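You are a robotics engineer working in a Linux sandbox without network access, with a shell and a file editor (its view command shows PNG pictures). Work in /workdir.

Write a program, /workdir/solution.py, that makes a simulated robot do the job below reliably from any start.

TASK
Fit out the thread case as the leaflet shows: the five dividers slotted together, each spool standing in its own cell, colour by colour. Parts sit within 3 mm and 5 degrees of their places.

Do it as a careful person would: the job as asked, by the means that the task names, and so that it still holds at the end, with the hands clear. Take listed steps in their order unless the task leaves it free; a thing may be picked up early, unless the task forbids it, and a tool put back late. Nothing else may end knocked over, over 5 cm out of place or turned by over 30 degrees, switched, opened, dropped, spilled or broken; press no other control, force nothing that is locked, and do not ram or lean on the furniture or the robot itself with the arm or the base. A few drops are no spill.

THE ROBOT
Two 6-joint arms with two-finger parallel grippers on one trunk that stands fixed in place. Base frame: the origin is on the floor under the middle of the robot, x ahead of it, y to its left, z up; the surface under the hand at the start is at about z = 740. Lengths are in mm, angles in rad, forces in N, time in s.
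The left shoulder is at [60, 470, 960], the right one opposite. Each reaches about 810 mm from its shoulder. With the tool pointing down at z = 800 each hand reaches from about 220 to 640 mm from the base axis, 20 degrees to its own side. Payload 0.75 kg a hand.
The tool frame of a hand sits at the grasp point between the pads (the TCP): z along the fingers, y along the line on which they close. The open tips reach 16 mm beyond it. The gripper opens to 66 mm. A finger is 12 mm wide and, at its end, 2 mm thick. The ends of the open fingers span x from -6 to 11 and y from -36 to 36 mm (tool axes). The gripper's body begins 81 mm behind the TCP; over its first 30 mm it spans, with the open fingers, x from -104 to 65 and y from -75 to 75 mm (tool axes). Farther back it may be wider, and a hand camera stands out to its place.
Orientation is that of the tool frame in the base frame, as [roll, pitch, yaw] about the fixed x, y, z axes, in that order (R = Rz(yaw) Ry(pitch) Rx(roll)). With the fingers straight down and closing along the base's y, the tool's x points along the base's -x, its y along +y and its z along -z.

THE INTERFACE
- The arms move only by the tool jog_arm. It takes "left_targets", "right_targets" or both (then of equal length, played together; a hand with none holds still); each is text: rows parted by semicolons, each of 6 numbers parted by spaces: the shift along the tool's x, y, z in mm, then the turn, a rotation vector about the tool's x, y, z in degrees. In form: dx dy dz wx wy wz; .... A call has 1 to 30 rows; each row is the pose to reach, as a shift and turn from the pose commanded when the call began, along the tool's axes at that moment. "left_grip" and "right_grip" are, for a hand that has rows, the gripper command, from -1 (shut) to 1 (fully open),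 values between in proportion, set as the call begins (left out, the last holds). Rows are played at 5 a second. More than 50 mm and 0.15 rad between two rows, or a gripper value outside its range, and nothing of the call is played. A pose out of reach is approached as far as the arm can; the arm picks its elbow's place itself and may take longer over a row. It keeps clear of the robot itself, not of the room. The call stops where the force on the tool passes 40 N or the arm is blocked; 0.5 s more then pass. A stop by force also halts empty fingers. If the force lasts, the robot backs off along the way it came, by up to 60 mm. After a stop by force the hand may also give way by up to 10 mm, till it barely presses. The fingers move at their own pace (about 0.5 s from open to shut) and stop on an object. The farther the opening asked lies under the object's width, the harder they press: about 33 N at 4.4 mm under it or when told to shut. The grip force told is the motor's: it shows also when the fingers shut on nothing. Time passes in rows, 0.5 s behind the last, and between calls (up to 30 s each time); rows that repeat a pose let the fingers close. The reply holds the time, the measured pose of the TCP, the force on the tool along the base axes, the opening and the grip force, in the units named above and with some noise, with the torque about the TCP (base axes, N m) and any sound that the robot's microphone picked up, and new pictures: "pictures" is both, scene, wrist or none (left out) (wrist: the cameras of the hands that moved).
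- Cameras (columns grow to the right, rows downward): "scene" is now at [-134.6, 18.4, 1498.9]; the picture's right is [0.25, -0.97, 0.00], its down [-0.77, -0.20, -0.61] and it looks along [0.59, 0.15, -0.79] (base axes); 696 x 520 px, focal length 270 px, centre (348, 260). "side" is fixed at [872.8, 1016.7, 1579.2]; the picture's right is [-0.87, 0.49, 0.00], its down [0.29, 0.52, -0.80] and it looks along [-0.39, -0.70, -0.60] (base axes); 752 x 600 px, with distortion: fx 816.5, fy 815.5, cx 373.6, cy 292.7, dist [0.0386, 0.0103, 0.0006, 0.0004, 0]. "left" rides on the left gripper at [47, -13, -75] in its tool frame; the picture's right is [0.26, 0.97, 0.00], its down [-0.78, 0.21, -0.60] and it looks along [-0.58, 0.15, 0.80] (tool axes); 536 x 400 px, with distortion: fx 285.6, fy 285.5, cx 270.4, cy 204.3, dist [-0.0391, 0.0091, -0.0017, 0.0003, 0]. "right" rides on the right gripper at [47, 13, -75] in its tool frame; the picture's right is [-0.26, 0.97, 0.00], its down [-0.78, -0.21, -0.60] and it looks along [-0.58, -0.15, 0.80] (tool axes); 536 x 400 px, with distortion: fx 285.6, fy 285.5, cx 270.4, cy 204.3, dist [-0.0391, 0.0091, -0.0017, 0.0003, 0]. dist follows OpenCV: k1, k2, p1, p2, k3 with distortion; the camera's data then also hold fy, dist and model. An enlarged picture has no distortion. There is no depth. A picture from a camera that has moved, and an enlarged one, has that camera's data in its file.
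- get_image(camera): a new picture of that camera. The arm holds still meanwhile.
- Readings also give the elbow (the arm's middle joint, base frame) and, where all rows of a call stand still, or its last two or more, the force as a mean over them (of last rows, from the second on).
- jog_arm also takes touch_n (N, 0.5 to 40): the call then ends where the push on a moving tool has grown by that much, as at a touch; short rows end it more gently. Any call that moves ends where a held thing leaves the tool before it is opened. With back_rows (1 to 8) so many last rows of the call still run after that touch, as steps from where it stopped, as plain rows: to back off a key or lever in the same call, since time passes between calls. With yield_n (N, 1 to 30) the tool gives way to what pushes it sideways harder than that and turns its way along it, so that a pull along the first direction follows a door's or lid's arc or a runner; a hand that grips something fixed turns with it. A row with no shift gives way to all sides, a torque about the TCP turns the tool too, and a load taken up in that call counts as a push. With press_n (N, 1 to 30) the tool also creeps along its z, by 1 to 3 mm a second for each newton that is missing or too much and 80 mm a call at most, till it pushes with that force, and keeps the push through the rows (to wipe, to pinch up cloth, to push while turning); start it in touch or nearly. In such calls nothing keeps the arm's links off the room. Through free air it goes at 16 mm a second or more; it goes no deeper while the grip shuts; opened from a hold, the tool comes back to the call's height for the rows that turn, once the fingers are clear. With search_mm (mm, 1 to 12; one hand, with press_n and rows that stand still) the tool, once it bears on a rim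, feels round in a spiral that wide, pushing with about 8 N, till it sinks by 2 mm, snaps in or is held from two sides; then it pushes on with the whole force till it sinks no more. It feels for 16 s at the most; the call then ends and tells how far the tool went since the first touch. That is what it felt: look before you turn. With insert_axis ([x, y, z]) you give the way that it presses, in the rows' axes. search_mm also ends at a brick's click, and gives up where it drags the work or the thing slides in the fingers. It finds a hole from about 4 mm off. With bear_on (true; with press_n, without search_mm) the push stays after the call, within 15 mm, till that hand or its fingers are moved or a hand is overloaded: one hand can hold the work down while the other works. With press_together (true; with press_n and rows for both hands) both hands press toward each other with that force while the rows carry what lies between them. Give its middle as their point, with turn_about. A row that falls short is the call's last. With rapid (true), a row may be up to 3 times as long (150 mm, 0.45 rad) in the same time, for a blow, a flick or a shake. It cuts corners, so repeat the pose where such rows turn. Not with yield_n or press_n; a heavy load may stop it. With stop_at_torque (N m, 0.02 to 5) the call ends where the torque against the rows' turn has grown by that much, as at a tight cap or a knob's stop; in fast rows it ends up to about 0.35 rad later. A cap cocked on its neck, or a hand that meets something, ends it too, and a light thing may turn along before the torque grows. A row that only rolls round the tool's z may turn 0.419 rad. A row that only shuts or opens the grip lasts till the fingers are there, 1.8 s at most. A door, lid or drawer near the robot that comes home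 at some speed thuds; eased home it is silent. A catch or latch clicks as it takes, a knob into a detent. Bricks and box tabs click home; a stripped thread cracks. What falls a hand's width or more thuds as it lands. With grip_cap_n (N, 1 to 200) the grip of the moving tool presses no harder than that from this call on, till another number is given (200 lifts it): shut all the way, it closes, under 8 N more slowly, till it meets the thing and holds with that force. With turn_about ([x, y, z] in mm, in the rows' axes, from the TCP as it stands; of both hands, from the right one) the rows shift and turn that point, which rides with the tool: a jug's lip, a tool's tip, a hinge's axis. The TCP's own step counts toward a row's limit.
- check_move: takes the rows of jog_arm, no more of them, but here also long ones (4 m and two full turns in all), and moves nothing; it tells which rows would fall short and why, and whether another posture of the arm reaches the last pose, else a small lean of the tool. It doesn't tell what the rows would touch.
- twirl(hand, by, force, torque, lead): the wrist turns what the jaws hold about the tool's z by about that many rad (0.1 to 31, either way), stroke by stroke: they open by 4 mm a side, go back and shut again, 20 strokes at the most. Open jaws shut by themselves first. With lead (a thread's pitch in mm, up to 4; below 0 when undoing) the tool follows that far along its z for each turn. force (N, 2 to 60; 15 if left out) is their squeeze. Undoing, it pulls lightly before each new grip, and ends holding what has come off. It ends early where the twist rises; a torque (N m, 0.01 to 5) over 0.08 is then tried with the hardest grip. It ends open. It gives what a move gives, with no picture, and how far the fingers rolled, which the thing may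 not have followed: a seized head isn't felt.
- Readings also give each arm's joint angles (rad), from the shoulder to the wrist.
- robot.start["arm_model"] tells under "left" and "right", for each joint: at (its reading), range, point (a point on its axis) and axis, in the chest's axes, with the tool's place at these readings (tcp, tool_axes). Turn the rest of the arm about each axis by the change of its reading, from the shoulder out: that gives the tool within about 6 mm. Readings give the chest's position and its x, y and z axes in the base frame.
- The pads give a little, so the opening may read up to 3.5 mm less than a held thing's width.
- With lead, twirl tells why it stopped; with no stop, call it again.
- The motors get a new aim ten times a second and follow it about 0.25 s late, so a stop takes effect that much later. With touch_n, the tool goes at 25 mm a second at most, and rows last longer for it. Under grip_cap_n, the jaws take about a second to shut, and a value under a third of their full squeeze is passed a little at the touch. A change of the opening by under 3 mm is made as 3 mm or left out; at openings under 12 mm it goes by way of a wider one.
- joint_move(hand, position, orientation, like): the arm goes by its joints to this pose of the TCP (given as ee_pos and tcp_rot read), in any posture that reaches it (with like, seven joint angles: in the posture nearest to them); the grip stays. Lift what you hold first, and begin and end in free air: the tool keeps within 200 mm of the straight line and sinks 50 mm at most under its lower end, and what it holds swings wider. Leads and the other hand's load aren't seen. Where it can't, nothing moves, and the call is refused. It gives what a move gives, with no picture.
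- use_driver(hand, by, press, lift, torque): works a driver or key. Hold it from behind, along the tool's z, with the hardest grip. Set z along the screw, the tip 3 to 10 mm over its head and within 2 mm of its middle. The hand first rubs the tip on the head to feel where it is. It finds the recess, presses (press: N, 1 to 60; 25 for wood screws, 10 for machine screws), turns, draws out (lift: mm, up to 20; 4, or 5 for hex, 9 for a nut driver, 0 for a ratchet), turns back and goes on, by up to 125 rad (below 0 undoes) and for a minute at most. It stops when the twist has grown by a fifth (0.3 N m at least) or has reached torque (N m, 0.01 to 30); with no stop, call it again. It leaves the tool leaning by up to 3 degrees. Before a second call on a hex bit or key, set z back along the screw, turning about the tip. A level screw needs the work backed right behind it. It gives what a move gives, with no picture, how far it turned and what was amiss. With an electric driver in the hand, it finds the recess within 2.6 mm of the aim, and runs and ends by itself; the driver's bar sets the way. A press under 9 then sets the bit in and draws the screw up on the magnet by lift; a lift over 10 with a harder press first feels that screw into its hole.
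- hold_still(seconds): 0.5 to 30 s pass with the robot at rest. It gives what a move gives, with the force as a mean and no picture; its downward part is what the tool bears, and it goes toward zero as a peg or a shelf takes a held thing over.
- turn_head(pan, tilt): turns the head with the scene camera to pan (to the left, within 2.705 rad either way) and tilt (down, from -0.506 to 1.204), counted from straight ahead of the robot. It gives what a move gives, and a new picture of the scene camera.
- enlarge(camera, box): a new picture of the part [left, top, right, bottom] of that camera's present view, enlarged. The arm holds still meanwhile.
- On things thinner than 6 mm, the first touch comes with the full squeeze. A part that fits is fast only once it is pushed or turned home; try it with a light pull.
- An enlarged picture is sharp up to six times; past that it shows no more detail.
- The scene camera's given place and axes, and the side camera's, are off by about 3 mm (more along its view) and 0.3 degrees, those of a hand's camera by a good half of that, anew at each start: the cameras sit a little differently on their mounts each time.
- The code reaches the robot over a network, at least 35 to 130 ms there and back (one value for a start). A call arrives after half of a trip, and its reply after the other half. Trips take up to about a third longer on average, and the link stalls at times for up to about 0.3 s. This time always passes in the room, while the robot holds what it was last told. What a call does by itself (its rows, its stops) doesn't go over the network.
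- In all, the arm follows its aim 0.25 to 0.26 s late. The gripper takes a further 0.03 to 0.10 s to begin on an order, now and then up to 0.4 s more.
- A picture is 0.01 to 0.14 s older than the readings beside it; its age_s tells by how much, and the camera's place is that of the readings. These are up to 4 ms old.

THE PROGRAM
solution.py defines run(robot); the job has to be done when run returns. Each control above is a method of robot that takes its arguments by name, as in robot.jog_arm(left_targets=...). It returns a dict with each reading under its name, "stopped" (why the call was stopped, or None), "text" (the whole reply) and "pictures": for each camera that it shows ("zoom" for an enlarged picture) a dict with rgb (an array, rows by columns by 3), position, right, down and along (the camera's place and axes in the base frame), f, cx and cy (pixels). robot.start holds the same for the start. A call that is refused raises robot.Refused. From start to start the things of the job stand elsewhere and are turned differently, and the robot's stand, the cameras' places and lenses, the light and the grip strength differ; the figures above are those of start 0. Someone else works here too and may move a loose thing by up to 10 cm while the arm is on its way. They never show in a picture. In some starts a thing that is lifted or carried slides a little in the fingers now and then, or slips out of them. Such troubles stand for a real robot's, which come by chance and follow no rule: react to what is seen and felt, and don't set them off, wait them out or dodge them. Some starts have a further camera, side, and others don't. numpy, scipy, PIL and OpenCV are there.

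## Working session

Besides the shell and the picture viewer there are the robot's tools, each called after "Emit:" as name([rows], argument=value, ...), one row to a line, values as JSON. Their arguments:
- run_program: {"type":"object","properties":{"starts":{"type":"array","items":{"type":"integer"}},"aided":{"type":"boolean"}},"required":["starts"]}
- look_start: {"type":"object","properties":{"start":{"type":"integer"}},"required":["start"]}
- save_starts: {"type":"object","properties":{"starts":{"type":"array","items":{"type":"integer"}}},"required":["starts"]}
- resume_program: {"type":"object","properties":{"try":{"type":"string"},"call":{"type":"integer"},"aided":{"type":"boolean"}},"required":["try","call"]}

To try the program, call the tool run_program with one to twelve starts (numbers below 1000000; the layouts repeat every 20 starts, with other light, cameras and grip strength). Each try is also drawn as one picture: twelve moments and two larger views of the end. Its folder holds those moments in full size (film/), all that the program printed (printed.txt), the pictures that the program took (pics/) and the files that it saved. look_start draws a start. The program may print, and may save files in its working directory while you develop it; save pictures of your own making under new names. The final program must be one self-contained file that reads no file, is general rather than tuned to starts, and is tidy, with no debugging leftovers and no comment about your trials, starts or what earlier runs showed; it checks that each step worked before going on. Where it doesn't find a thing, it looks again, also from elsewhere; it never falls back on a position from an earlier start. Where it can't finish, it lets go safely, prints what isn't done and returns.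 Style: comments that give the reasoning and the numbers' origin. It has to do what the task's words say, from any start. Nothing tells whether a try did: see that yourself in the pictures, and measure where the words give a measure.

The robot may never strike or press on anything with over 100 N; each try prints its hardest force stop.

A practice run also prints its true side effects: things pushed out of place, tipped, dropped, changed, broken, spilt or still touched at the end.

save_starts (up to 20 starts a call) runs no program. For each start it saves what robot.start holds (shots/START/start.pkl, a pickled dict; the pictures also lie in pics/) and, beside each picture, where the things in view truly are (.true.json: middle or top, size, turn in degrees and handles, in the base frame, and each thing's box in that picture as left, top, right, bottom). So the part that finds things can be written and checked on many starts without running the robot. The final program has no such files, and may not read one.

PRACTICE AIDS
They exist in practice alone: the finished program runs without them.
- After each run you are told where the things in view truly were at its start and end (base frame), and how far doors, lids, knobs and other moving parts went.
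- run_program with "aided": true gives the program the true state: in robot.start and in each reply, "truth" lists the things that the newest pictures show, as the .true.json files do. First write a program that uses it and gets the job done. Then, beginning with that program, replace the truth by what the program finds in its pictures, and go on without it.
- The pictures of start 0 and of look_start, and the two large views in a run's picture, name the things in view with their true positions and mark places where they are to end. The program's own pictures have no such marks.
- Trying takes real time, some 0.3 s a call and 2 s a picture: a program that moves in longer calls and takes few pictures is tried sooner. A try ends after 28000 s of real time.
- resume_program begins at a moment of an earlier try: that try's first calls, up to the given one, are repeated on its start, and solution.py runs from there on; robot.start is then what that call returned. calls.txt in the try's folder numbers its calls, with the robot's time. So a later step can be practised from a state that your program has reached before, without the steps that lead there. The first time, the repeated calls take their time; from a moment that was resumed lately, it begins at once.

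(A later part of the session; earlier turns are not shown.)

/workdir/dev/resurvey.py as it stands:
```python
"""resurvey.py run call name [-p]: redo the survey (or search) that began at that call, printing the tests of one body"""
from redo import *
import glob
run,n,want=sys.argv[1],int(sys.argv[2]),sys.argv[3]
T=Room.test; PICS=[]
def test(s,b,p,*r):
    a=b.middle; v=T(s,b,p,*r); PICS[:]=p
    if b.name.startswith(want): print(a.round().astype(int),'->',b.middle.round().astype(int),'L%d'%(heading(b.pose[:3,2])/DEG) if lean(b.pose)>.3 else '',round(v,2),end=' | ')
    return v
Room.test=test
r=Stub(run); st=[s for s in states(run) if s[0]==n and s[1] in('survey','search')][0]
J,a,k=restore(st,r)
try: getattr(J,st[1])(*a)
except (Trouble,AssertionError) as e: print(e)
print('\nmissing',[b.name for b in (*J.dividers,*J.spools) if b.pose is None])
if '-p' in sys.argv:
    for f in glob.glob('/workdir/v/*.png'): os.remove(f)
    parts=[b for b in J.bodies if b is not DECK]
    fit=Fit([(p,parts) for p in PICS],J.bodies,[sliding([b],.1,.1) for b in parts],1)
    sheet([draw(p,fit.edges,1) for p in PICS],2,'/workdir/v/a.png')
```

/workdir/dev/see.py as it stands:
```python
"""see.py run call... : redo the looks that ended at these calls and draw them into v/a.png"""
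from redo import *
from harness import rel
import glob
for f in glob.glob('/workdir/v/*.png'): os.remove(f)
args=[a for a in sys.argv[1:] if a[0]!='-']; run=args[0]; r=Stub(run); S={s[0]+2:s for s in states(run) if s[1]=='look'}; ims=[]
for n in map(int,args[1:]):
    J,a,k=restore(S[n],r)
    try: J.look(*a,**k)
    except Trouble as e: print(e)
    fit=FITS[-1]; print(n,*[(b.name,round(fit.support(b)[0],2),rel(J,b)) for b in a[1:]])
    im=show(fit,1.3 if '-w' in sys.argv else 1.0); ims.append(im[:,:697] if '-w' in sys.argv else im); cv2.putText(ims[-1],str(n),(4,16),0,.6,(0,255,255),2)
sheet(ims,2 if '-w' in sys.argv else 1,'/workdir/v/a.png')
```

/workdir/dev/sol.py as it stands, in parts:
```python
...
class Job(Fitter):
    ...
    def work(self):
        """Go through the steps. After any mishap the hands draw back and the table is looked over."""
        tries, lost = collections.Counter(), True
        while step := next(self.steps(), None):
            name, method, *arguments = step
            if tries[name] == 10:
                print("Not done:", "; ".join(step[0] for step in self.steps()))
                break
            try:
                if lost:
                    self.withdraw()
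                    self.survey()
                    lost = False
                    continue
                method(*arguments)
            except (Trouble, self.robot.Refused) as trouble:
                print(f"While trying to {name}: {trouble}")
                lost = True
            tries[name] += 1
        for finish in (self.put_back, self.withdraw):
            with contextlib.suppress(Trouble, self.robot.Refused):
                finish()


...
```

Emit:
run_program(starts=[87,84,74,75,68,69,78,76], aided=true)

```text
start 87: the program ran to its end; ended at 2072 s after 1142 calls; force stops 0; side effects: none; picture: runs/014_start87/film.png
truly, at the start (base frame, mm): thread case middle [415.0, -128.0, 761.0], turned -99.0 degrees; long divider middle [365.0, 273.0, 763.0], turned 25.0 degrees; long divider middle [426.0, 142.0, 763.0], turned 25.0 degrees; short divider middle [380.0, 240.0, 763.0], turned 25.0 degrees; short divider middle [395.0, 208.0, 763.0], turned 25.0 degrees; short divider middle [411.0, 175.0, 763.0], turned 25.0 degrees; cotton spool middle [430.0, -405.0, 778.0], turned -91.0 degrees; cotton spool middle [206.0, -491.0, 757.0], turned 87.0 degrees; cotton spool middle [500.0, -339.0, 778.0], turned -91.0 degrees; cotton spool middle [362.0, -404.0, 778.0], turned -91.0 degrees; cotton spool middle [497.0, -475.0, 778.0], turned -91.0 degrees; cotton spool middle [263.0, -330.0, 778.0], turned 74.0 degrees; cotton spool middle [361.0, -472.0, 778.0], turned -91.0 degrees; cotton spool middle [498.0, -407.0, 778.0], turned -91.0 degrees; cotton spool middle [364.0, -336.0, 778.0], turned -91.0 degrees; cotton spool middle [436.0, -305.0, 778.0], turned 2.0 degrees
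truly, at the end (base frame, mm): thread case middle [410.0, -123.0, 761.0], turned -100.0 degrees; long divider middle [393.0, -120.0, 767.0], turned -100.0 degrees; long divider middle [444.0, -129.0, 767.0], turned 80.0 degrees; short divider middle [427.0, -73.0, 767.0], turned 170.0 degrees; short divider middle [418.0, -124.0, 767.0], turned 170.0 degrees; short divider middle [409.0, -176.0, 767.0], turned -10.0 degrees; cotton spool middle [482.0, -57.0, 782.0], turned 49.0 degrees; cotton spool middle [474.0, -108.0, 782.0], turned -2.0 degrees; cotton spool middle [466.0, -158.0, 782.0], turned 109.0 degrees; cotton spool middle [457.0, -210.0, 782.0], turned 109.0 degrees; cotton spool middle [431.0, -48.0, 782.0], turned 69.0 degrees; cotton spool middle [422.0, -100.0, 782.0], turned 75.0 degrees; cotton spool middle [414.0, -149.0, 782.0], turned -41.0 degrees; cotton spool middle [406.0, -201.0, 782.0], turned 69.0 degrees; cotton spool middle [380.0, -39.0, 782.0], turned -1.0 degrees; cotton spool middle [372.0, -90.0, 782.0], turned 93.0 degrees

start 84: the program ran to its end; ended at 1183 s after 841 calls; force stops 0; side effects: none; picture: runs/014_start84/film.png
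truly, at the start (base frame, mm): thread case middle [554.0, -24.0, 761.0], turned -100.0 degrees; long divider middle [507.0, 339.0, 763.0], turned -16.0 degrees; long divider middle [468.0, 201.0, 763.0], turned -16.0 degrees; short divider middle [497.0, 305.0, 763.0], turned -16.0 degrees; short divider middle [488.0, 270.0, 763.0], turned -16.0 degrees; short divider middle [478.0, 235.0, 763.0], turned -16.0 degrees; cotton spool middle [534.0, -350.0, 778.0], turned -90.0 degrees; cotton spool middle [398.0, -417.0, 778.0], turned -90.0 degrees; cotton spool middle [601.0, -254.0, 778.0], turned -7.0 degrees; cotton spool middle [466.0, -350.0, 778.0], turned -90.0 degrees; cotton spool middle [620.0, -416.0, 778.0], turned -90.0 degrees; cotton spool middle [389.0, -255.0, 778.0], turned 30.0 degrees; cotton spool middle [466.0, -418.0, 778.0], turned -90.0 degrees; cotton spool middle [602.0, -350.0, 778.0], turned -90.0 degrees; cotton spool middle [467.0, -282.0, 778.0], turned -90.0 degrees; cotton spool middle [535.0, -282.0, 778.0], turned -90.0 degrees
truly, at the end (base frame, mm): thread case middle [521.0, -18.0, 761.0], turned -82.0 degrees; long divider middle [555.0, -13.0, 767.0], turned -82.0 degrees; long divider middle [504.0, -20.0, 767.0], turned -82.0 degrees; short divider middle [537.0, -68.0, 767.0], turned 8.0 degrees; short divider middle [529.0, -16.0, 767.0], turned 8.0 degrees; short divider middle [522.0, 35.0, 767.0], turned 8.0 degrees; cotton spool middle [570.0, 68.0, 782.0], turned 140.0 degrees; cotton spool middle [577.0, 17.0, 782.0], turned -141.0 degrees; cotton spool middle [584.0, -35.0, 782.0], turned 81.0 degrees; cotton spool middle [591.0, -86.0, 782.0], turned -142.0 degrees; cotton spool middle [518.0, 61.0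, 782.0], turned -53.0 degrees; cotton spool middle [525.0, 10.0, 782.0], turned -61.0 degrees; cotton spool middle [533.0, -42.0, 782.0], turned 38.0 degrees; cotton spool middle [540.0, -94.0, 782.0], turned -2.0 degrees; cotton spool middle [467.0, 53.0, 782.0], turned 48.0 degrees; cotton spool middle [475.0, 2.0, 782.0], turned 18.0 degrees

start 74: the program ran to its end; ended at 1186 s after 899 calls; force stops 0; side effects: none; picture: runs/014_start74/film.png
truly, at the start (base frame, mm): thread case middle [513.0, -46.0, 761.0], turned -179.0 degrees; long divider middle [512.0, 324.0, 763.0], turned -18.0 degrees; long divider middle [468.0, 187.0, 763.0], turned -18.0 degrees; short divider middle [501.0, 289.0, 763.0], turned -18.0 degrees; short divider middle [490.0, 255.0, 763.0], turned -18.0 degrees; short divider middle [479.0, 221.0, 763.0], turned -18.0 degrees; cotton spool middle [484.0, -350.0, 778.0], turned -90.0 degrees; cotton spool middle [323.0, -421.0, 778.0], turned -136.0 degrees; cotton spool middle [543.0, -247.0, 778.0], turned 129.0 degrees; cotton spool middle [416.0, -350.0, 778.0], turned -90.0 degrees; cotton spool middle [740.0, -302.0, 770.0], turned 7.0 degrees; cotton spool middle [348.0, -282.0, 778.0], turned -90.0 degrees; cotton spool middle [416.0, -418.0, 778.0], turned -90.0 degrees; cotton spool middle [552.0, -350.0, 778.0], turned -90.0 degrees; cotton spool middle [416.0, -282.0, 778.0], turned -90.0 degrees; cotton spool middle [484.0, -282.0, 778.0], turned -90.0 degrees
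truly, at the end (base frame, mm): thread case middle [486.0, -31.0, 761.0], turned -170.0 degrees; long divider middle [492.0, -65.0, 767.0], turned 10.0 degrees; long divider middle [483.0, -14.0, 767.0], turned 10.0 degrees; short divider middle [539.0, -31.0, 767.0], turned -80.0 degrees; short divider middle [487.0, -40.0, 767.0], turned -80.0 degrees; short divider middle [436.0, -48.0, 767.0], turned -80.0 degrees; cotton spool middle [573.0, -78.0, 782.0], turned 38.0 degrees; cotton spool middle [520.0, -87.0, 782.0], turned -10.0 degrees; cotton spool middle [470.0, -96.0, 782.0], turned 159.0 degrees; cotton spool middle [420.0, -104.0, 782.0], turned 30.0 degrees; cotton spool middle [564.0, -28.0, 782.0], turned 77.0 degrees; cotton spool middle [514.0, -34.0, 782.0], turned 26.0 degrees; cotton spool middle [461.0, -43.0, 782.0], turned 80.0 degrees; cotton spool middle [410.0, -53.0, 782.0], turned 171.0 degrees; cotton spool middle [556.0, 24.0, 782.0], turned -31.0 degrees; cotton spool middle [505.0, 16.0, 782.0], turned 48.0 degrees

start 75: the program ran to its end; ended at 967 s after 708 calls; force stops 0; side effects: none; picture: runs/014_start75/film.png
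truly, at the start (base frame, mm): thread case middle [392.0, -45.0, 761.0], turned -174.0 degrees; long divider middle [424.0, 351.0, 763.0], turned 4.0 degrees; long divider middle [435.0, 207.0, 763.0], turned 4.0 degrees; short divider middle [427.0, 315.0, 763.0], turned 4.0 degrees; short divider middle [429.0, 279.0, 763.0], turned 4.0 degrees; short divider middle [432.0, 243.0, 763.0], turned 4.0 degrees; cotton spool middle [434.0, -306.0, 778.0], turned -91.0 degrees; cotton spool middle [213.0, -367.0, 757.0], turned 81.0 degrees; cotton spool middle [535.0, -216.0, 778.0], turned -24.0 degrees; cotton spool middle [366.0, -305.0, 778.0], turned -91.0 degrees; cotton spool middle [501.0, -375.0, 778.0], turned -91.0 degrees; cotton spool middle [273.0, -203.0, 778.0], turned -129.0 degrees; cotton spool middle [365.0, -373.0, 778.0], turned -91.0 degrees; cotton spool middle [510.0, -283.0, 778.0], turned -92.0 degrees; cotton spool middle [367.0, -237.0, 778.0], turned -91.0 degrees; cotton spool middle [435.0, -238.0, 778.0], turned -91.0 degrees
truly, at the end (base frame, mm): thread case middle [387.0, -31.0, 761.0], turned -174.0 degrees; long divider middle [386.0, -14.0, 767.0], turned 6.0 degrees; long divider middle [391.0, -66.0, 767.0], turned 6.0 degrees; short divider middle [337.0, -45.0, 767.0], turned -84.0 degrees; short divider middle [388.0, -40.0, 767.0], turned -84.0 degrees; short divider middle [440.0, -35.0, 767.0], turned -84.0 degrees; cotton spool middle [471.0, -84.0, 782.0], turned 25.0 degrees; cotton spool middle [419.0, -89.0, 782.0], turned -46.0 degrees; cotton spool middle [368.0, -94.0, 782.0], turned 79.0 degrees; cotton spool middle [316.0, -100.0, 782.0], turned 105.0 degrees; cotton spool middle [466.0, -32.0, 782.0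], turned 75.0 degrees; cotton spool middle [415.0, -37.0, 782.0], turned -44.0 degrees; cotton spool middle [361.0, -43.0, 782.0], turned -106.0 degrees; cotton spool middle [311.0, -49.0, 782.0], turned 34.0 degrees; cotton spool middle [460.0, 19.0, 782.0], turned 25.0 degrees; cotton spool middle [409.0, 14.0, 782.0], turned 25.0 degrees

start 68: the program ran to its end; ended at 1138 s after 811 calls; force stops 0; side effects: none; picture: runs/014_start68/film.png
truly, at the start (base frame, mm): thread case middle [487.0, -47.0, 761.0], turned 60.0 degrees; long divider middle [425.0, 305.0, 763.0], turned 5.0 degrees; long divider middle [437.0, 161.0, 763.0], turned 5.0 degrees; short divider middle [428.0, 269.0, 763.0], turned 5.0 degrees; short divider middle [431.0, 233.0, 763.0], turned 5.0 degrees; short divider middle [434.0, 197.0, 763.0], turned 5.0 degrees; cotton spool middle [484.0, -350.0, 778.0], turned -90.0 degrees; cotton spool middle [333.0, -503.0, 757.0], turned 4.0 degrees; cotton spool middle [542.0, -249.0, 778.0], turned -17.0 degrees; cotton spool middle [416.0, -350.0, 778.0], turned -90.0 degrees; cotton spool middle [691.0, -417.0, 770.0], turned 26.0 degrees; cotton spool middle [354.0, -275.0, 778.0], turned -128.0 degrees; cotton spool middle [411.0, -449.0, 778.0], turned 117.0 degrees; cotton spool middle [571.0, -357.0, 778.0], turned 151.0 degrees; cotton spool middle [416.0, -282.0, 778.0], turned -90.0 degrees; cotton spool middle [484.0, -282.0, 778.0], turned -90.0 degrees
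truly, at the end (base frame, mm): thread case middle [476.0, -38.0, 761.0], turned 69.0 degrees; long divider middle [443.0, -25.0, 767.0], turned -111.0 degrees; long divider middle [492.0, -44.0, 767.0], turned -111.0 degrees; short divider middle [486.0, 14.0, 767.0], turned -21.0 degrees; short divider middle [467.0, -34.0, 767.0], turned -21.0 degrees; short divider middle [448.0, -83.0, 767.0], turned -21.0 degrees; cotton spool middle [390.0, -89.0, 782.0], turned 89.0 degrees; cotton spool middle [408.0, -40.0, 782.0], turned 17.0 degrees; cotton spool middle [428.0, 8.0, 782.0], turned 72.0 degrees; cotton spool middle [446.0, 56.0, 782.0], turned 18.0 degrees; cotton spool middle [438.0, -107.0, 782.0], turned 145.0 degrees; cotton spool middle [458.0, -59.0, 782.0], turned -48.0 degrees; cotton spool middle [477.0, -10.0, 782.0], turned -104.0 degrees; cotton spool middle [496.0, 38.0, 782.0], turned -91.0 degrees; cotton spool middle [487.0, -126.0, 782.0], turned -121.0 degrees; cotton spool middle [505.0, -78.0, 782.0], turned -12.0 degrees

start 69: the program ran to its end; ended at 995 s after 741 calls; force stops 0; side effects: none; picture: runs/014_start69/film.png
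truly, at the start (base frame, mm): thread case middle [441.0, -28.0, 761.0], turned -15.0 degrees; long divider middle [457.0, 314.0, 763.0], turned -19.0 degrees; long divider middle [411.0, 178.0, 763.0], turned -19.0 degrees; short divider middle [446.0, 280.0, 763.0], turned -19.0 degrees; short divider middle [434.0, 246.0, 763.0], turned -19.0 degrees; short divider middle [422.0, 212.0, 763.0], turned -19.0 degrees; cotton spool middle [434.0, -350.0, 778.0], turned -90.0 degrees; cotton spool middle [291.0, -448.0, 778.0], turned -157.0 degrees; cotton spool middle [590.0, -293.0, 757.0], turned -94.0 degrees; cotton spool middle [366.0, -350.0, 778.0], turned -90.0 degrees; cotton spool middle [502.0, -418.0, 778.0], turned -90.0 degrees; cotton spool middle [270.0, -255.0, 778.0], turned 92.0 degrees; cotton spool middle [366.0, -418.0, 778.0], turned -90.0 degrees; cotton spool middle [502.0, -350.0, 778.0], turned -90.0 degrees; cotton spool middle [366.0, -282.0, 778.0], turned -90.0 degrees; cotton spool middle [434.0, -282.0, 778.0], turned -90.0 degrees
truly, at the end (base frame, mm): thread case middle [432.0, -17.0, 761.0], turned -15.0 degrees; long divider middle [428.0, -34.0, 767.0], turned -15.0 degrees; long divider middle [442.0, 17.0, 767.0], turned -15.0 degrees; short divider middle [485.0, -22.0, 767.0], turned -105.0 degrees; short divider middle [435.0, -9.0, 767.0], turned -105.0 degrees; short divider middle [384.0, 5.0, 767.0], turned -105.0 degrees; cotton spool middle [372.0, 60.0, 782.0], turned 25.0 degrees; cotton spool middle [423.0, 48.0, 782.0], turned -32.0 degrees; cotton spool middle [472.0, 35.0, 782.0], turned -97.0 degrees; cotton spool middle [524.0, 22.0, 782.0], turned 14.0 degrees; cotton spool middle [359.0, 11.0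, 782.0], turned -25.0 degrees; cotton spool middle [409.0, -1.0, 782.0], turned 176.0 degrees; cotton spool middle [459.0, -16.0, 782.0], turned 26.0 degrees; cotton spool middle [511.0, -29.0, 782.0], turned 5.0 degrees; cotton spool middle [346.0, -39.0, 782.0], turned -84.0 degrees; cotton spool middle [395.0, -52.0, 782.0], turned 6.0 degrees

start 78: the program ran to its end; ended at 1125 s after 810 calls; force stops 0; side effects: none; picture: runs/014_start78/film.png
truly, at the start (base frame, mm): thread case middle [445.0, 21.0, 761.0], turned -93.0 degrees; long divider middle [463.0, 361.0, 763.0], turned -12.0 degrees; long divider middle [432.0, 220.0, 763.0], turned -12.0 degrees; short divider middle [455.0, 326.0, 763.0], turned -12.0 degrees; short divider middle [447.0, 291.0, 763.0], turned -12.0 degrees; short divider middle [440.0, 255.0, 763.0], turned -12.0 degrees; cotton spool middle [434.0, -250.0, 778.0], turned -90.0 degrees; cotton spool middle [298.0, -318.0, 778.0], turned -90.0 degrees; cotton spool middle [590.0, -165.0, 757.0], turned -95.0 degrees; cotton spool middle [366.0, -250.0, 778.0], turned -90.0 degrees; cotton spool middle [697.0, -245.0, 770.0], turned 126.0 degrees; cotton spool middle [289.0, -152.0, 778.0], turned 24.0 degrees; cotton spool middle [393.0, -309.0, 778.0], turned -141.0 degrees; cotton spool middle [502.0, -250.0, 778.0], turned -90.0 degrees; cotton spool middle [366.0, -182.0, 778.0], turned -90.0 degrees; cotton spool middle [434.0, -182.0, 778.0], turned -90.0 degrees
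truly, at the end (base frame, mm): thread case middle [417.0, 50.0, 761.0], turned -93.0 degrees; long divider middle [452.0, 48.0, 767.0], turned -94.0 degrees; long divider middle [400.0, 51.0, 767.0], turned -93.0 degrees; short divider middle [422.0, -3.0, 767.0], turned -3.0 degrees; short divider middle [426.0, 50.0, 767.0], turned -3.0 degrees; short divider middle [429.0, 102.0, 767.0], turned -3.0 degrees; cotton spool middle [482.0, 124.0, 782.0], turned -150.0 degrees; cotton spool middle [480.0, 72.0, 782.0], turned -75.0 degrees; cotton spool middle [476.0, 21.0, 782.0], turned -145.0 degrees; cotton spool middle [472.0, -31.0, 782.0], turned 17.0 degrees; cotton spool middle [430.0, 127.0, 782.0], turned 131.0 degrees; cotton spool middle [427.0, 75.0, 782.0], turned 130.0 degrees; cotton spool middle [424.0, 24.0, 782.0], turned -15.0 degrees; cotton spool middle [421.0, -27.0, 782.0], turned 7.0 degrees; cotton spool middle [378.0, 130.0, 782.0], turned 17.0 degrees; cotton spool middle [375.0, 78.0, 782.0], turned 17.0 degrees

start 76: the program ran to its end; ended at 955 s after 678 calls; force stops 0; side effects: none; picture: runs/014_start76/film.png
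truly, at the start (base frame, mm): thread case middle [370.0, -17.0, 761.0], turned 31.0 degrees; long divider middle [357.0, 341.0, 763.0], turned -18.0 degrees; long divider middle [312.0, 204.0, 763.0], turned -18.0 degrees; short divider middle [345.0, 307.0, 763.0], turned -18.0 degrees; short divider middle [334.0, 273.0, 763.0], turned -18.0 degrees; short divider middle [323.0, 239.0, 763.0], turned -18.0 degrees; cotton spool middle [380.0, -303.0, 778.0], turned -93.0 degrees; cotton spool middle [241.0, -365.0, 778.0], turned -93.0 degrees; cotton spool middle [451.0, -238.0, 778.0], turned -93.0 degrees; cotton spool middle [312.0, -300.0, 778.0], turned -93.0 degrees; cotton spool middle [605.0, -352.0, 770.0], turned 4.0 degrees; cotton spool middle [215.0, -226.0, 778.0], turned -12.0 degrees; cotton spool middle [309.0, -368.0, 778.0], turned -93.0 degrees; cotton spool middle [447.0, -306.0, 778.0], turned -93.0 degrees; cotton spool middle [315.0, -232.0, 778.0], turned -93.0 degrees; cotton spool middle [383.0, -235.0, 778.0], turned -93.0 degrees
truly, at the end (base frame, mm): thread case middle [379.0, -11.0, 761.0], turned 22.0 degrees; long divider middle [385.0, -27.0, 767.0], turned -158.0 degrees; long divider middle [366.0, 21.0, 767.0], turned -158.0 degrees; short divider middle [424.0, 16.0, 767.0], turned -68.0 degrees; short divider middle [375.0, -3.0, 767.0], turned -68.0 degrees; short divider middle [327.0, -22.0, 767.0], turned -68.0 degrees; cotton spool middle [283.0, 16.0, 782.0], turned -61.0 degrees; cotton spool middle [333.0, 36.0, 782.0], turned -164.0 degrees; cotton spool middle [380.0, 56.0, 782.0], turned -161.0 degrees; cotton spool middle [428.0, 75.0, 782.0], turned -161.0 degrees; cotton spool middle [304.0, -32.0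, 782.0], turned 106.0 degrees; cotton spool middle [352.0, -12.0, 782.0], turned -120.0 degrees; cotton spool middle [400.0, 7.0, 782.0], turned 49.0 degrees; cotton spool middle [449.0, 25.0, 782.0], turned 49.0 degrees; cotton spool middle [322.0, -80.0, 782.0], turned 40.0 degrees; cotton spool middle [370.0, -60.0, 782.0], turned 40.0 degrees
```

```bash
cd /workdir; cp dev/sol.py dev/sol_014.py; for r in runs/014_*; do echo == $r; grep -E '!!|END' $r/trace.txt | sed 's/While trying to//' | cut -c1-150; done; cd dev; cat score.py; python3 score.py 014_start{87,84,74,75,68,69,78,76} | cut -c10-250 | sed 's/| diff.*//'
```

```text
== runs/014_start68
[34] !!  slot in long divider 1: the case is not where it was expected
[811] END t=1138 cpu 134 real 1710 offs 1.4 2.7 3.8
== runs/014_start69
[741] END t=995 cpu 117 real 1545 offs 1.3 2.4 4.1
== runs/014_start74
[379] !!  stand the yellow spool in its cell: the right arm was stopped (stopped in row 6 (right hand): the held thing left the tool; the commanded po
[493] !!  stand the blue spool in its cell: the blue spool is not where it was expected
[776] !!  stand the white spool in its cell: the right arm was stopped (stopped in row 8 (right hand): the held thing left the tool; the commanded pos
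[899] END t=1186 cpu 143 real 1817 offs 1.7 3.4 8.1
== runs/014_start75
[708] END t=967 cpu 116 real 1499 offs 1.5 2.6 3.8
== runs/014_start76
[345] !!  stand the yellow spool in its cell: the yellow spool is not where it was expected
[678] END t=955 cpu 125 real 1482 offs 1.1 2.2 3.5
== runs/014_start78
[281] !!  stand the red spool in its cell: the red spool is not where it was expected
[676] !!  stand the brown spool in its cell: the right hand does not get where it is sent
[810] END t=1125 cpu 134 real 1659 offs 1.9 3.9 7.3
== runs/014_start84
[352] !!  stand the red spool in its cell: the red spool is not where it was expected
[841] END t=1183 cpu 128 real 1710 offs 1.5 2.8 4.5
== runs/014_start87
[449] !!  stand the orange spool in its cell: the orange spool is not to be found
[788] !!  stand the grey spool in its cell: the grey spool is not where it was expected
[842] !!  stand the grey spool in its cell: the grey spool is not to be found
[896] !!  stand the grey spool in its cell: the grey spool is not to be found
[950] !!  stand the grey spool in its cell: the grey spool is not to be found
[993] !!  stand the grey spool in its cell: the right arm has no clear way
[1036] !!  stand the grey spool in its cell: the grey spool or its cell is out of reach
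[1142] END t=2072 cpu 333 real 2605 offs 1.2 2.5 5.6
"""score.py run... (aided runs): true errors of the parts at the end, against the program's own last estimates"""
from redo import *
from scipy.optimize import least_squares
def truths(run): return [(l[0],l[3]['truth']) for l in load(run) if isinstance(l[3],dict) and l[3].get('truth')]
def casepose(c,yaw,D):
    P=lambda v:shift(v[0],v[1],TABLE)@turn(Z*v[2]*DEG); v0=np.r_[np.array(c[:2])+(turn(Z*yaw*DEG)[:2,1]*9),yaw]
    def f(v):
        r=[(carry(P(v),(0,-9,0))[:2]-c[:2])/.3,[(v[2]-yaw)/.3]]
        for d in D: r.append(np.clip(min((carry(P(v),s[:3,3])[:2]-d[:2] for s in SLOTS),key=norm),-2,2)/.45)
        return np.concatenate(r)
    return P(least_squares(f,v0).x)
if __name__=='__main__':
  for run in sys.argv[1:]:
    T=[t for n,t in truths(run) if len(t)==16][-1]; C=casepose(T[0]['centre'],T[0]['yaw'],[t['centre'] for t in T[1:6]])
    E=np.array([carry(inv(C@c),t['centre'])-Z*30 for t,c in zip(T[6:],CELLS)])
    J,_,_=restore(states(run)[-1],types.SimpleNamespace())
    M=np.array([(inv(J.case.pose@c)@s.pose)[:3,3] if s.pose is not None else np.full(3,np.nan) for s,c in zip(J.spools,CELLS)])
    f=lambda v:' '.join('%.1f'%x for x in v)
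    print(run,'div z',[int(t['centre'][2])-767 for t in T[1:6]],'true',f(norm(E,axis=1)),'| est',f(norm(M,axis=1)),'| diff',f(norm(E-M[:10],axis=1)))
87 div z [0, 0, 0, 0, 0] true 1.2 0.2 1.4 0.9 1.0 1.5 1.1 1.1 0.8 0.3 | est 1.1 1.1 1.8 1.2 1.0 1.0 1.1 1.9 0.5 0.5 1.4 1.3 
84 div z [0, 0, 0, 0, 0] true 0.1 0.6 0.7 1.1 0.6 1.2 0.3 0.6 0.4 0.6 | est 1.0 1.1 1.0 0.1 0.7 0.8 1.4 0.4 1.2 1.1 0.6 0.6 
74 div z [0, 0, 0, 0, 0] true 0.3 1.9 0.9 0.6 1.6 1.6 1.4 0.6 0.9 0.7 | est 1.4 0.6 0.9 1.6 1.2 2.2 0.8 0.9 2.1 1.4 0.9 1.2 
75 div z [0, 0, 0, 0, 0] true 0.2 0.4 0.5 0.4 0.2 1.0 1.4 1.2 0.9 0.4 | est 1.2 0.1 1.2 0.9 1.4 1.6 0.6 1.3 0.6 1.1 1.2 1.3 
68 div z [0, 0, 0, 0, 0] true 0.9 1.4 0.6 1.4 1.2 0.3 0.4 0.5 0.6 1.5 | est 0.4 0.8 0.1 0.8 0.2 1.0 1.1 1.2 0.7 1.2 1.0 1.2 
69 div z [0, 0, 0, 0, 0] true 2.1 0.5 1.3 0.8 0.8 0.9 1.1 1.0 0.6 1.0 | est 1.8 0.6 0.2 2.0 0.5 0.8 0.3 1.6 0.5 0.3 1.7 0.9 
78 div z [0, 0, 0, 0, 0] true 0.5 0.9 0.5 1.3 0.6 0.6 0.5 1.3 0.7 0.7 | est 0.9 1.4 0.7 0.3 0.6 0.2 0.7 0.6 0.8 0.5 1.5 1.7 
76 div z [0, 0, 0, 0, 0] true 0.9 1.0 1.0 1.0 1.0 0.8 0.4 1.5 0.3 1.0 | est 0.1 1.3 0.5 0.4 1.3 1.0 1.0 2.2 0.5 0.2 1.1 0.8 
```

```bash
cd /workdir; t() { awk -F'[][]' -v a=$2 -v b=$3 '$2>=a && $2<=b' runs/014_start$1/trace.txt | cut -c1-150 | grep -vE 'WITHDRAW|SURVEY|FIT_'; echo; }; t 68 15 50; t 78 664 700; t 87 398 480; t 87 775 800;  t 87 955 1075
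```

```text
[16]   missing [] lying ['orange spool']
[20]   r48 w92/534 m9.7 case 90/276 96/551 at(480.3 -48.0 59.7) 
[23]   r10 w85/773 m2.8 rack 78/323 89/752  
[23] DRAG t=44 
[28]   r46 w94/418 m2.3 case 96/271 96/474 at(480.3 -47.9 59.7) 
[31]   r10 w92/537 m3.4 boar 90/114 91/258  
[31] TAKE t=68 right case   
[34]   r30 w21/65 m0.7 case 2/4 18/64 at(480.7 -48.1 59.7) 
[34] !! While trying to slot in long divider 1: the case is not where it was expected
[42]   missing [] lying ['orange spool']
[42] DRAG t=86 
[42] TAKE t=86 right case   
[46]   r24 w95/194 m0.5 case 95/190 96/398 at(541.6 -81.2 60.5) 
[49]   r6 w92/195 m0.1 case 92/190 97/339 at(541.6 -81.2 60.5) 

[665]   r6 w86/354 m0.4 brow 84/102 89/25 at(364.5 -179.3 778.0|0) 
[669]   r6 w79/243 m0.4 brow 76/111 0/0 at(363.7 -180.8 778.0|0) 
[670] SET_DOWN t=940 right 
[673]   r22 w86/569 m0.7 case 93/66 95/219 at(422.0 52.8 -93.0) brow 80/120 62/5 cell(-0.1 1.9 73.1|2.1 -1.3) hold(10.6 -1.0 15.1|-32.9)
[676]   SETTLE 5.2 15.2
[676] !! While trying to stand the brown spool in its cell: the right hand does not get where it is sent
[681]   missing [] lying []
[681] SET_DOWN t=954 right 
[685]   r22 w86/588 m0.7 case 92/65 97/222 at(422.1 53.3 -93.2) brow 82/127 84/16 cell(1.6 -0.2 69.6|0.5 -0.1) hold(11.3 -1.1 14.5|-32.3)
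[690]   r6 w88/361 m0.8 case 89/55 94/106 at(422.1 53.1 -93.3) brow 89/102 0/0 cell(-2.4 -0.4 12.7|0.5 -0.0) hold(11.3 -1.1 14.4|-32.2)
[699]   r6 w88/259 m0.4 case 81/67 92/86 at(422.0 53.0 -93.2) brow 87/48 0/0 cell(0.5 0.4 2.9|-0.0 0.0) hold(11.5 -1.1 14.0|-32.1)

[401]   r6 w93/506 m0.3 case 88/161 97/533 at(418.7 -119.5 -99.3) red  90/124 77/10 cell(0.2 0.5 2.3|-0.0 0.1) hold(4.5 0.1 18.4|-10.3)
[405]   r6 w91/357 m0.3 red  76/74 92/73 cell(1.0 0.2 0.0|0.0 0.0) case 93/175 95/432 at(418.7 -119.6 -99.4) 
[405] SEARCH t=604 orange spool
[408]   r7 w74/273 m1.1  BAD ['grey spool']
[411]   r7 w90/382 m0.5  BAD ['grey spool']
[416]   r7 w71/110 m0.5  BAD ['grey spool']
[419]   r7 w86/307 m0.3 
[423]   r7 w88/392 m0.6 
[426]   r6 w93/841 m0.4 
[431]   r6 w87/576 m0.4 
[434]   r6 w75/386 m0.4 
[438]   r7 w92/71 m0.7 
[441]   r7 w85/73 m0.8 
[446]   r6 w90/73 m0.6 
[449]   r7 w89/85 m0.3 
[449] !! While trying to stand the orange spool in its cell: the orange spool is not to be found
[456]   missing [] lying ['orange spool', 'grey spool']
[456] SEARCH t=730 orange spool
[459]   r7 w71/160 m0.4  BAD ['black spool']
[459] NOTE orange spool 1 -105 5.8 [ 510. -540.] L
[459] TAKE t=738 right orange spool    
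[462]   r28 w54/172 m0.8 oran 49/57 84/31 at(207.3 -487.1 756.6|92)  BAD ['black spool']
[465]   r6 w65/174 m0.5 oran 58/82 72/13 at(207.6 -487.2 756.8|91) 
[470]   SETTLE 4.8 4.5 4.5 4.4 4.3
[473]   r28 w46/81 m1.7 oran 34/44 0/0 at(208.3 -486.9 758.7|90) 
[474] SET_DOWN t=755 right 
[478]   r23 w75/188 m1.3 oran 57/76 76/41 at(508.5 -569.7 827.7|92) hold(1.7 1.1 14.0|104.0)

[778]   r6 w90/636 m0.4 
[781]   r6 w75/373 m0.3 
[785]   r6 w95/63 m0.6 
[785] NOTE grey spool 1 105 109.9 [ 459. -591.] L
[785] TAKE t=1230 right grey spool    
[788]   r30 w37/25 m0.8 grey 37/25 0/0 at(704.4 -360.2 758.8|87) 
[788] !! While trying to stand the grey spool in its cell: the grey spool is not where it was expected
[795]   missing [] lying ['grey spool']
[795] SEARCH t=1253 grey spool
[798]   r6 w0/0 m0.0 

[957]   missing [] lying ['grey spool']
[957] SEARCH t=1677 grey spool
[960]   r6 w98/158 m0.8 
[963]   r6 w79/92 m0.6 
[966]   r6 w94/314 m0.6 
[971]   r6 w90/133 m0.3 
[974]   r6 w88/312 m0.2 
[978]   r6 w86/152 m0.5 
[981]   r6 w88/762 m0.3 
[986]   r6 w89/606 m0.5 
[989]   r6 w75/371 m0.3 
[993]   r6 w95/60 m0.5 
[993] NOTE grey spool 1 105 95.1 [ 459. -591.] L
[993] TAKE t=1776 right grey spool    
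[993] !! While trying to stand the grey spool in its cell: the right arm has no clear way
[1000]   missing [] lying ['grey spool']
[1000] SEARCH t=1790 grey spool
[1003]   r6 w0/0 m0.0 
[1006]   r6 w80/102 m0.6  BAD ['black spool']
[1009]   r6 w94/282 m0.5 
[1014]   r6 w90/139 m0.4 
[1017]   r6 w88/310 m0.3 
[1021]   r6 w86/149 m0.7 
[1024]   r6 w88/753 m0.2 
[1029]   r6 w89/620 m0.6 
[1032]   r6 w75/376 m0.2 
[1036]   r6 w95/62 m0.4 
[1036] !! While trying to stand the grey spool in its cell: the grey spool or its cell is out of reach
[1043]   missing [] lying ['grey spool']
[1043] SEARCH t=1903 grey spool
[1046]   r6 w0/0 m0.0 
[1049]   r6 w81/104 m0.7  BAD ['black spool']
[1049] NOTE grey spool 1 -105 5.6 [ 459. -591.] L
[1049] TAKE t=1917 right grey spool    
[1052]   r28 w57/69 m1.8 grey 46/45 65/36 at(205.1 -396.0 757.4|90) 
[1055]   r28 w60/96 m0.2 grey 54/72 64/21 at(205.3 -395.9 757.6|90) 
[1059]   r28 w58/50 m0.4 grey 56/44 0/0 at(204.5 -395.8 757.6|90) 
[1060] SET_DOWN t=1935 right 
[1064]   r29 w64/164 m6.0 grey 51/65 42/21 at(482.5 -576.6 827.6|97) hold(-2.1 0.4 10.7|110.5)
[1068]   r29 w48/102 m3.9 grey 39/49 38/20 at(479.9 -570.9 764.8|93) hold(-1.9 0.4 11.1|112.3)
[1071]   r29 w54/110 m5.3 grey 56/68 12/6 at(479.7 -569.5 758.4|92) hold(-2.0 0.3 11.1|113.1)
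[1075]   r23 w64/142 m0.5 grey 64/75 33/27 at(480.8 -569.4 757.0|92) 
[1075] SEARCH t=1954 grey spool
```

```bash
cd /workdir/dev; python3 see.py 014_start87 408 462 1052 1064 -w | cut -c1-100; python3 resurvey.py 014_start87 405 orange | cut -c1-900
```

```text
408
462 ('orange spool', np.float64(0.58), 'at(207.3 -487.1 756.6|92)')
1052 ('grey spool', np.float64(0.54), 'at(205.1 -396.0 757.4|90)')
1064 ('grey spool', np.float64(0.49), 'at(482.6 -576.5 827.6|96)')
[ 501 -522  770] -> [ 503 -523  770]  0.02 | [ 312 -522  770] -> [ 312 -520  770]  0.0 | [ 495 -472  778] -> [ 497 -471  778]  0.07 | [ 285 -519  770] -> [ 285 -519  770]  0.0 | [ 495 -516  757] -> [ 495 -520  757] L0 0.05 | [ 495 -516  757] -> [ 495 -519  757] L-176 0.0 | [ 204 -489  757] -> [ 206 -486  759] L158 0.26 | [ 204 -489  757] -> [ 208 -486  757] L-5 0.4 | [ 495 -504  765] -> [ 493 -504  765] L25 0.04 | [ 495 -504  765] -> [ 496 -503  766] L-157 0.0 | [ 504 -507  757] -> [ 503 -508  757] L23 0.01 | [ 504 -507  757] -> [ 504 -506  757] L-158 0.0 | [ 291 -528  757] -> [ 291 -528  757] L22 0.0 | [ 291 -528  757] -> [ 291 -529  757] L-156 0.0 | [ 461 -295  765] -> [ 459 -291  765] L22 0.07 | [ 461 -295  765] -> [ 460 -294  765] L-158 0.0 | [ 468 -291  757] -> [ 467 -288  757] L22 0.0 | [ 468 -291  757] -> [ 468 -291  757] L-157 0.0 | [ 288 -528  757] -> [ 288 -528  757] L0 0.0 | [

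missing ['orange spool']
```

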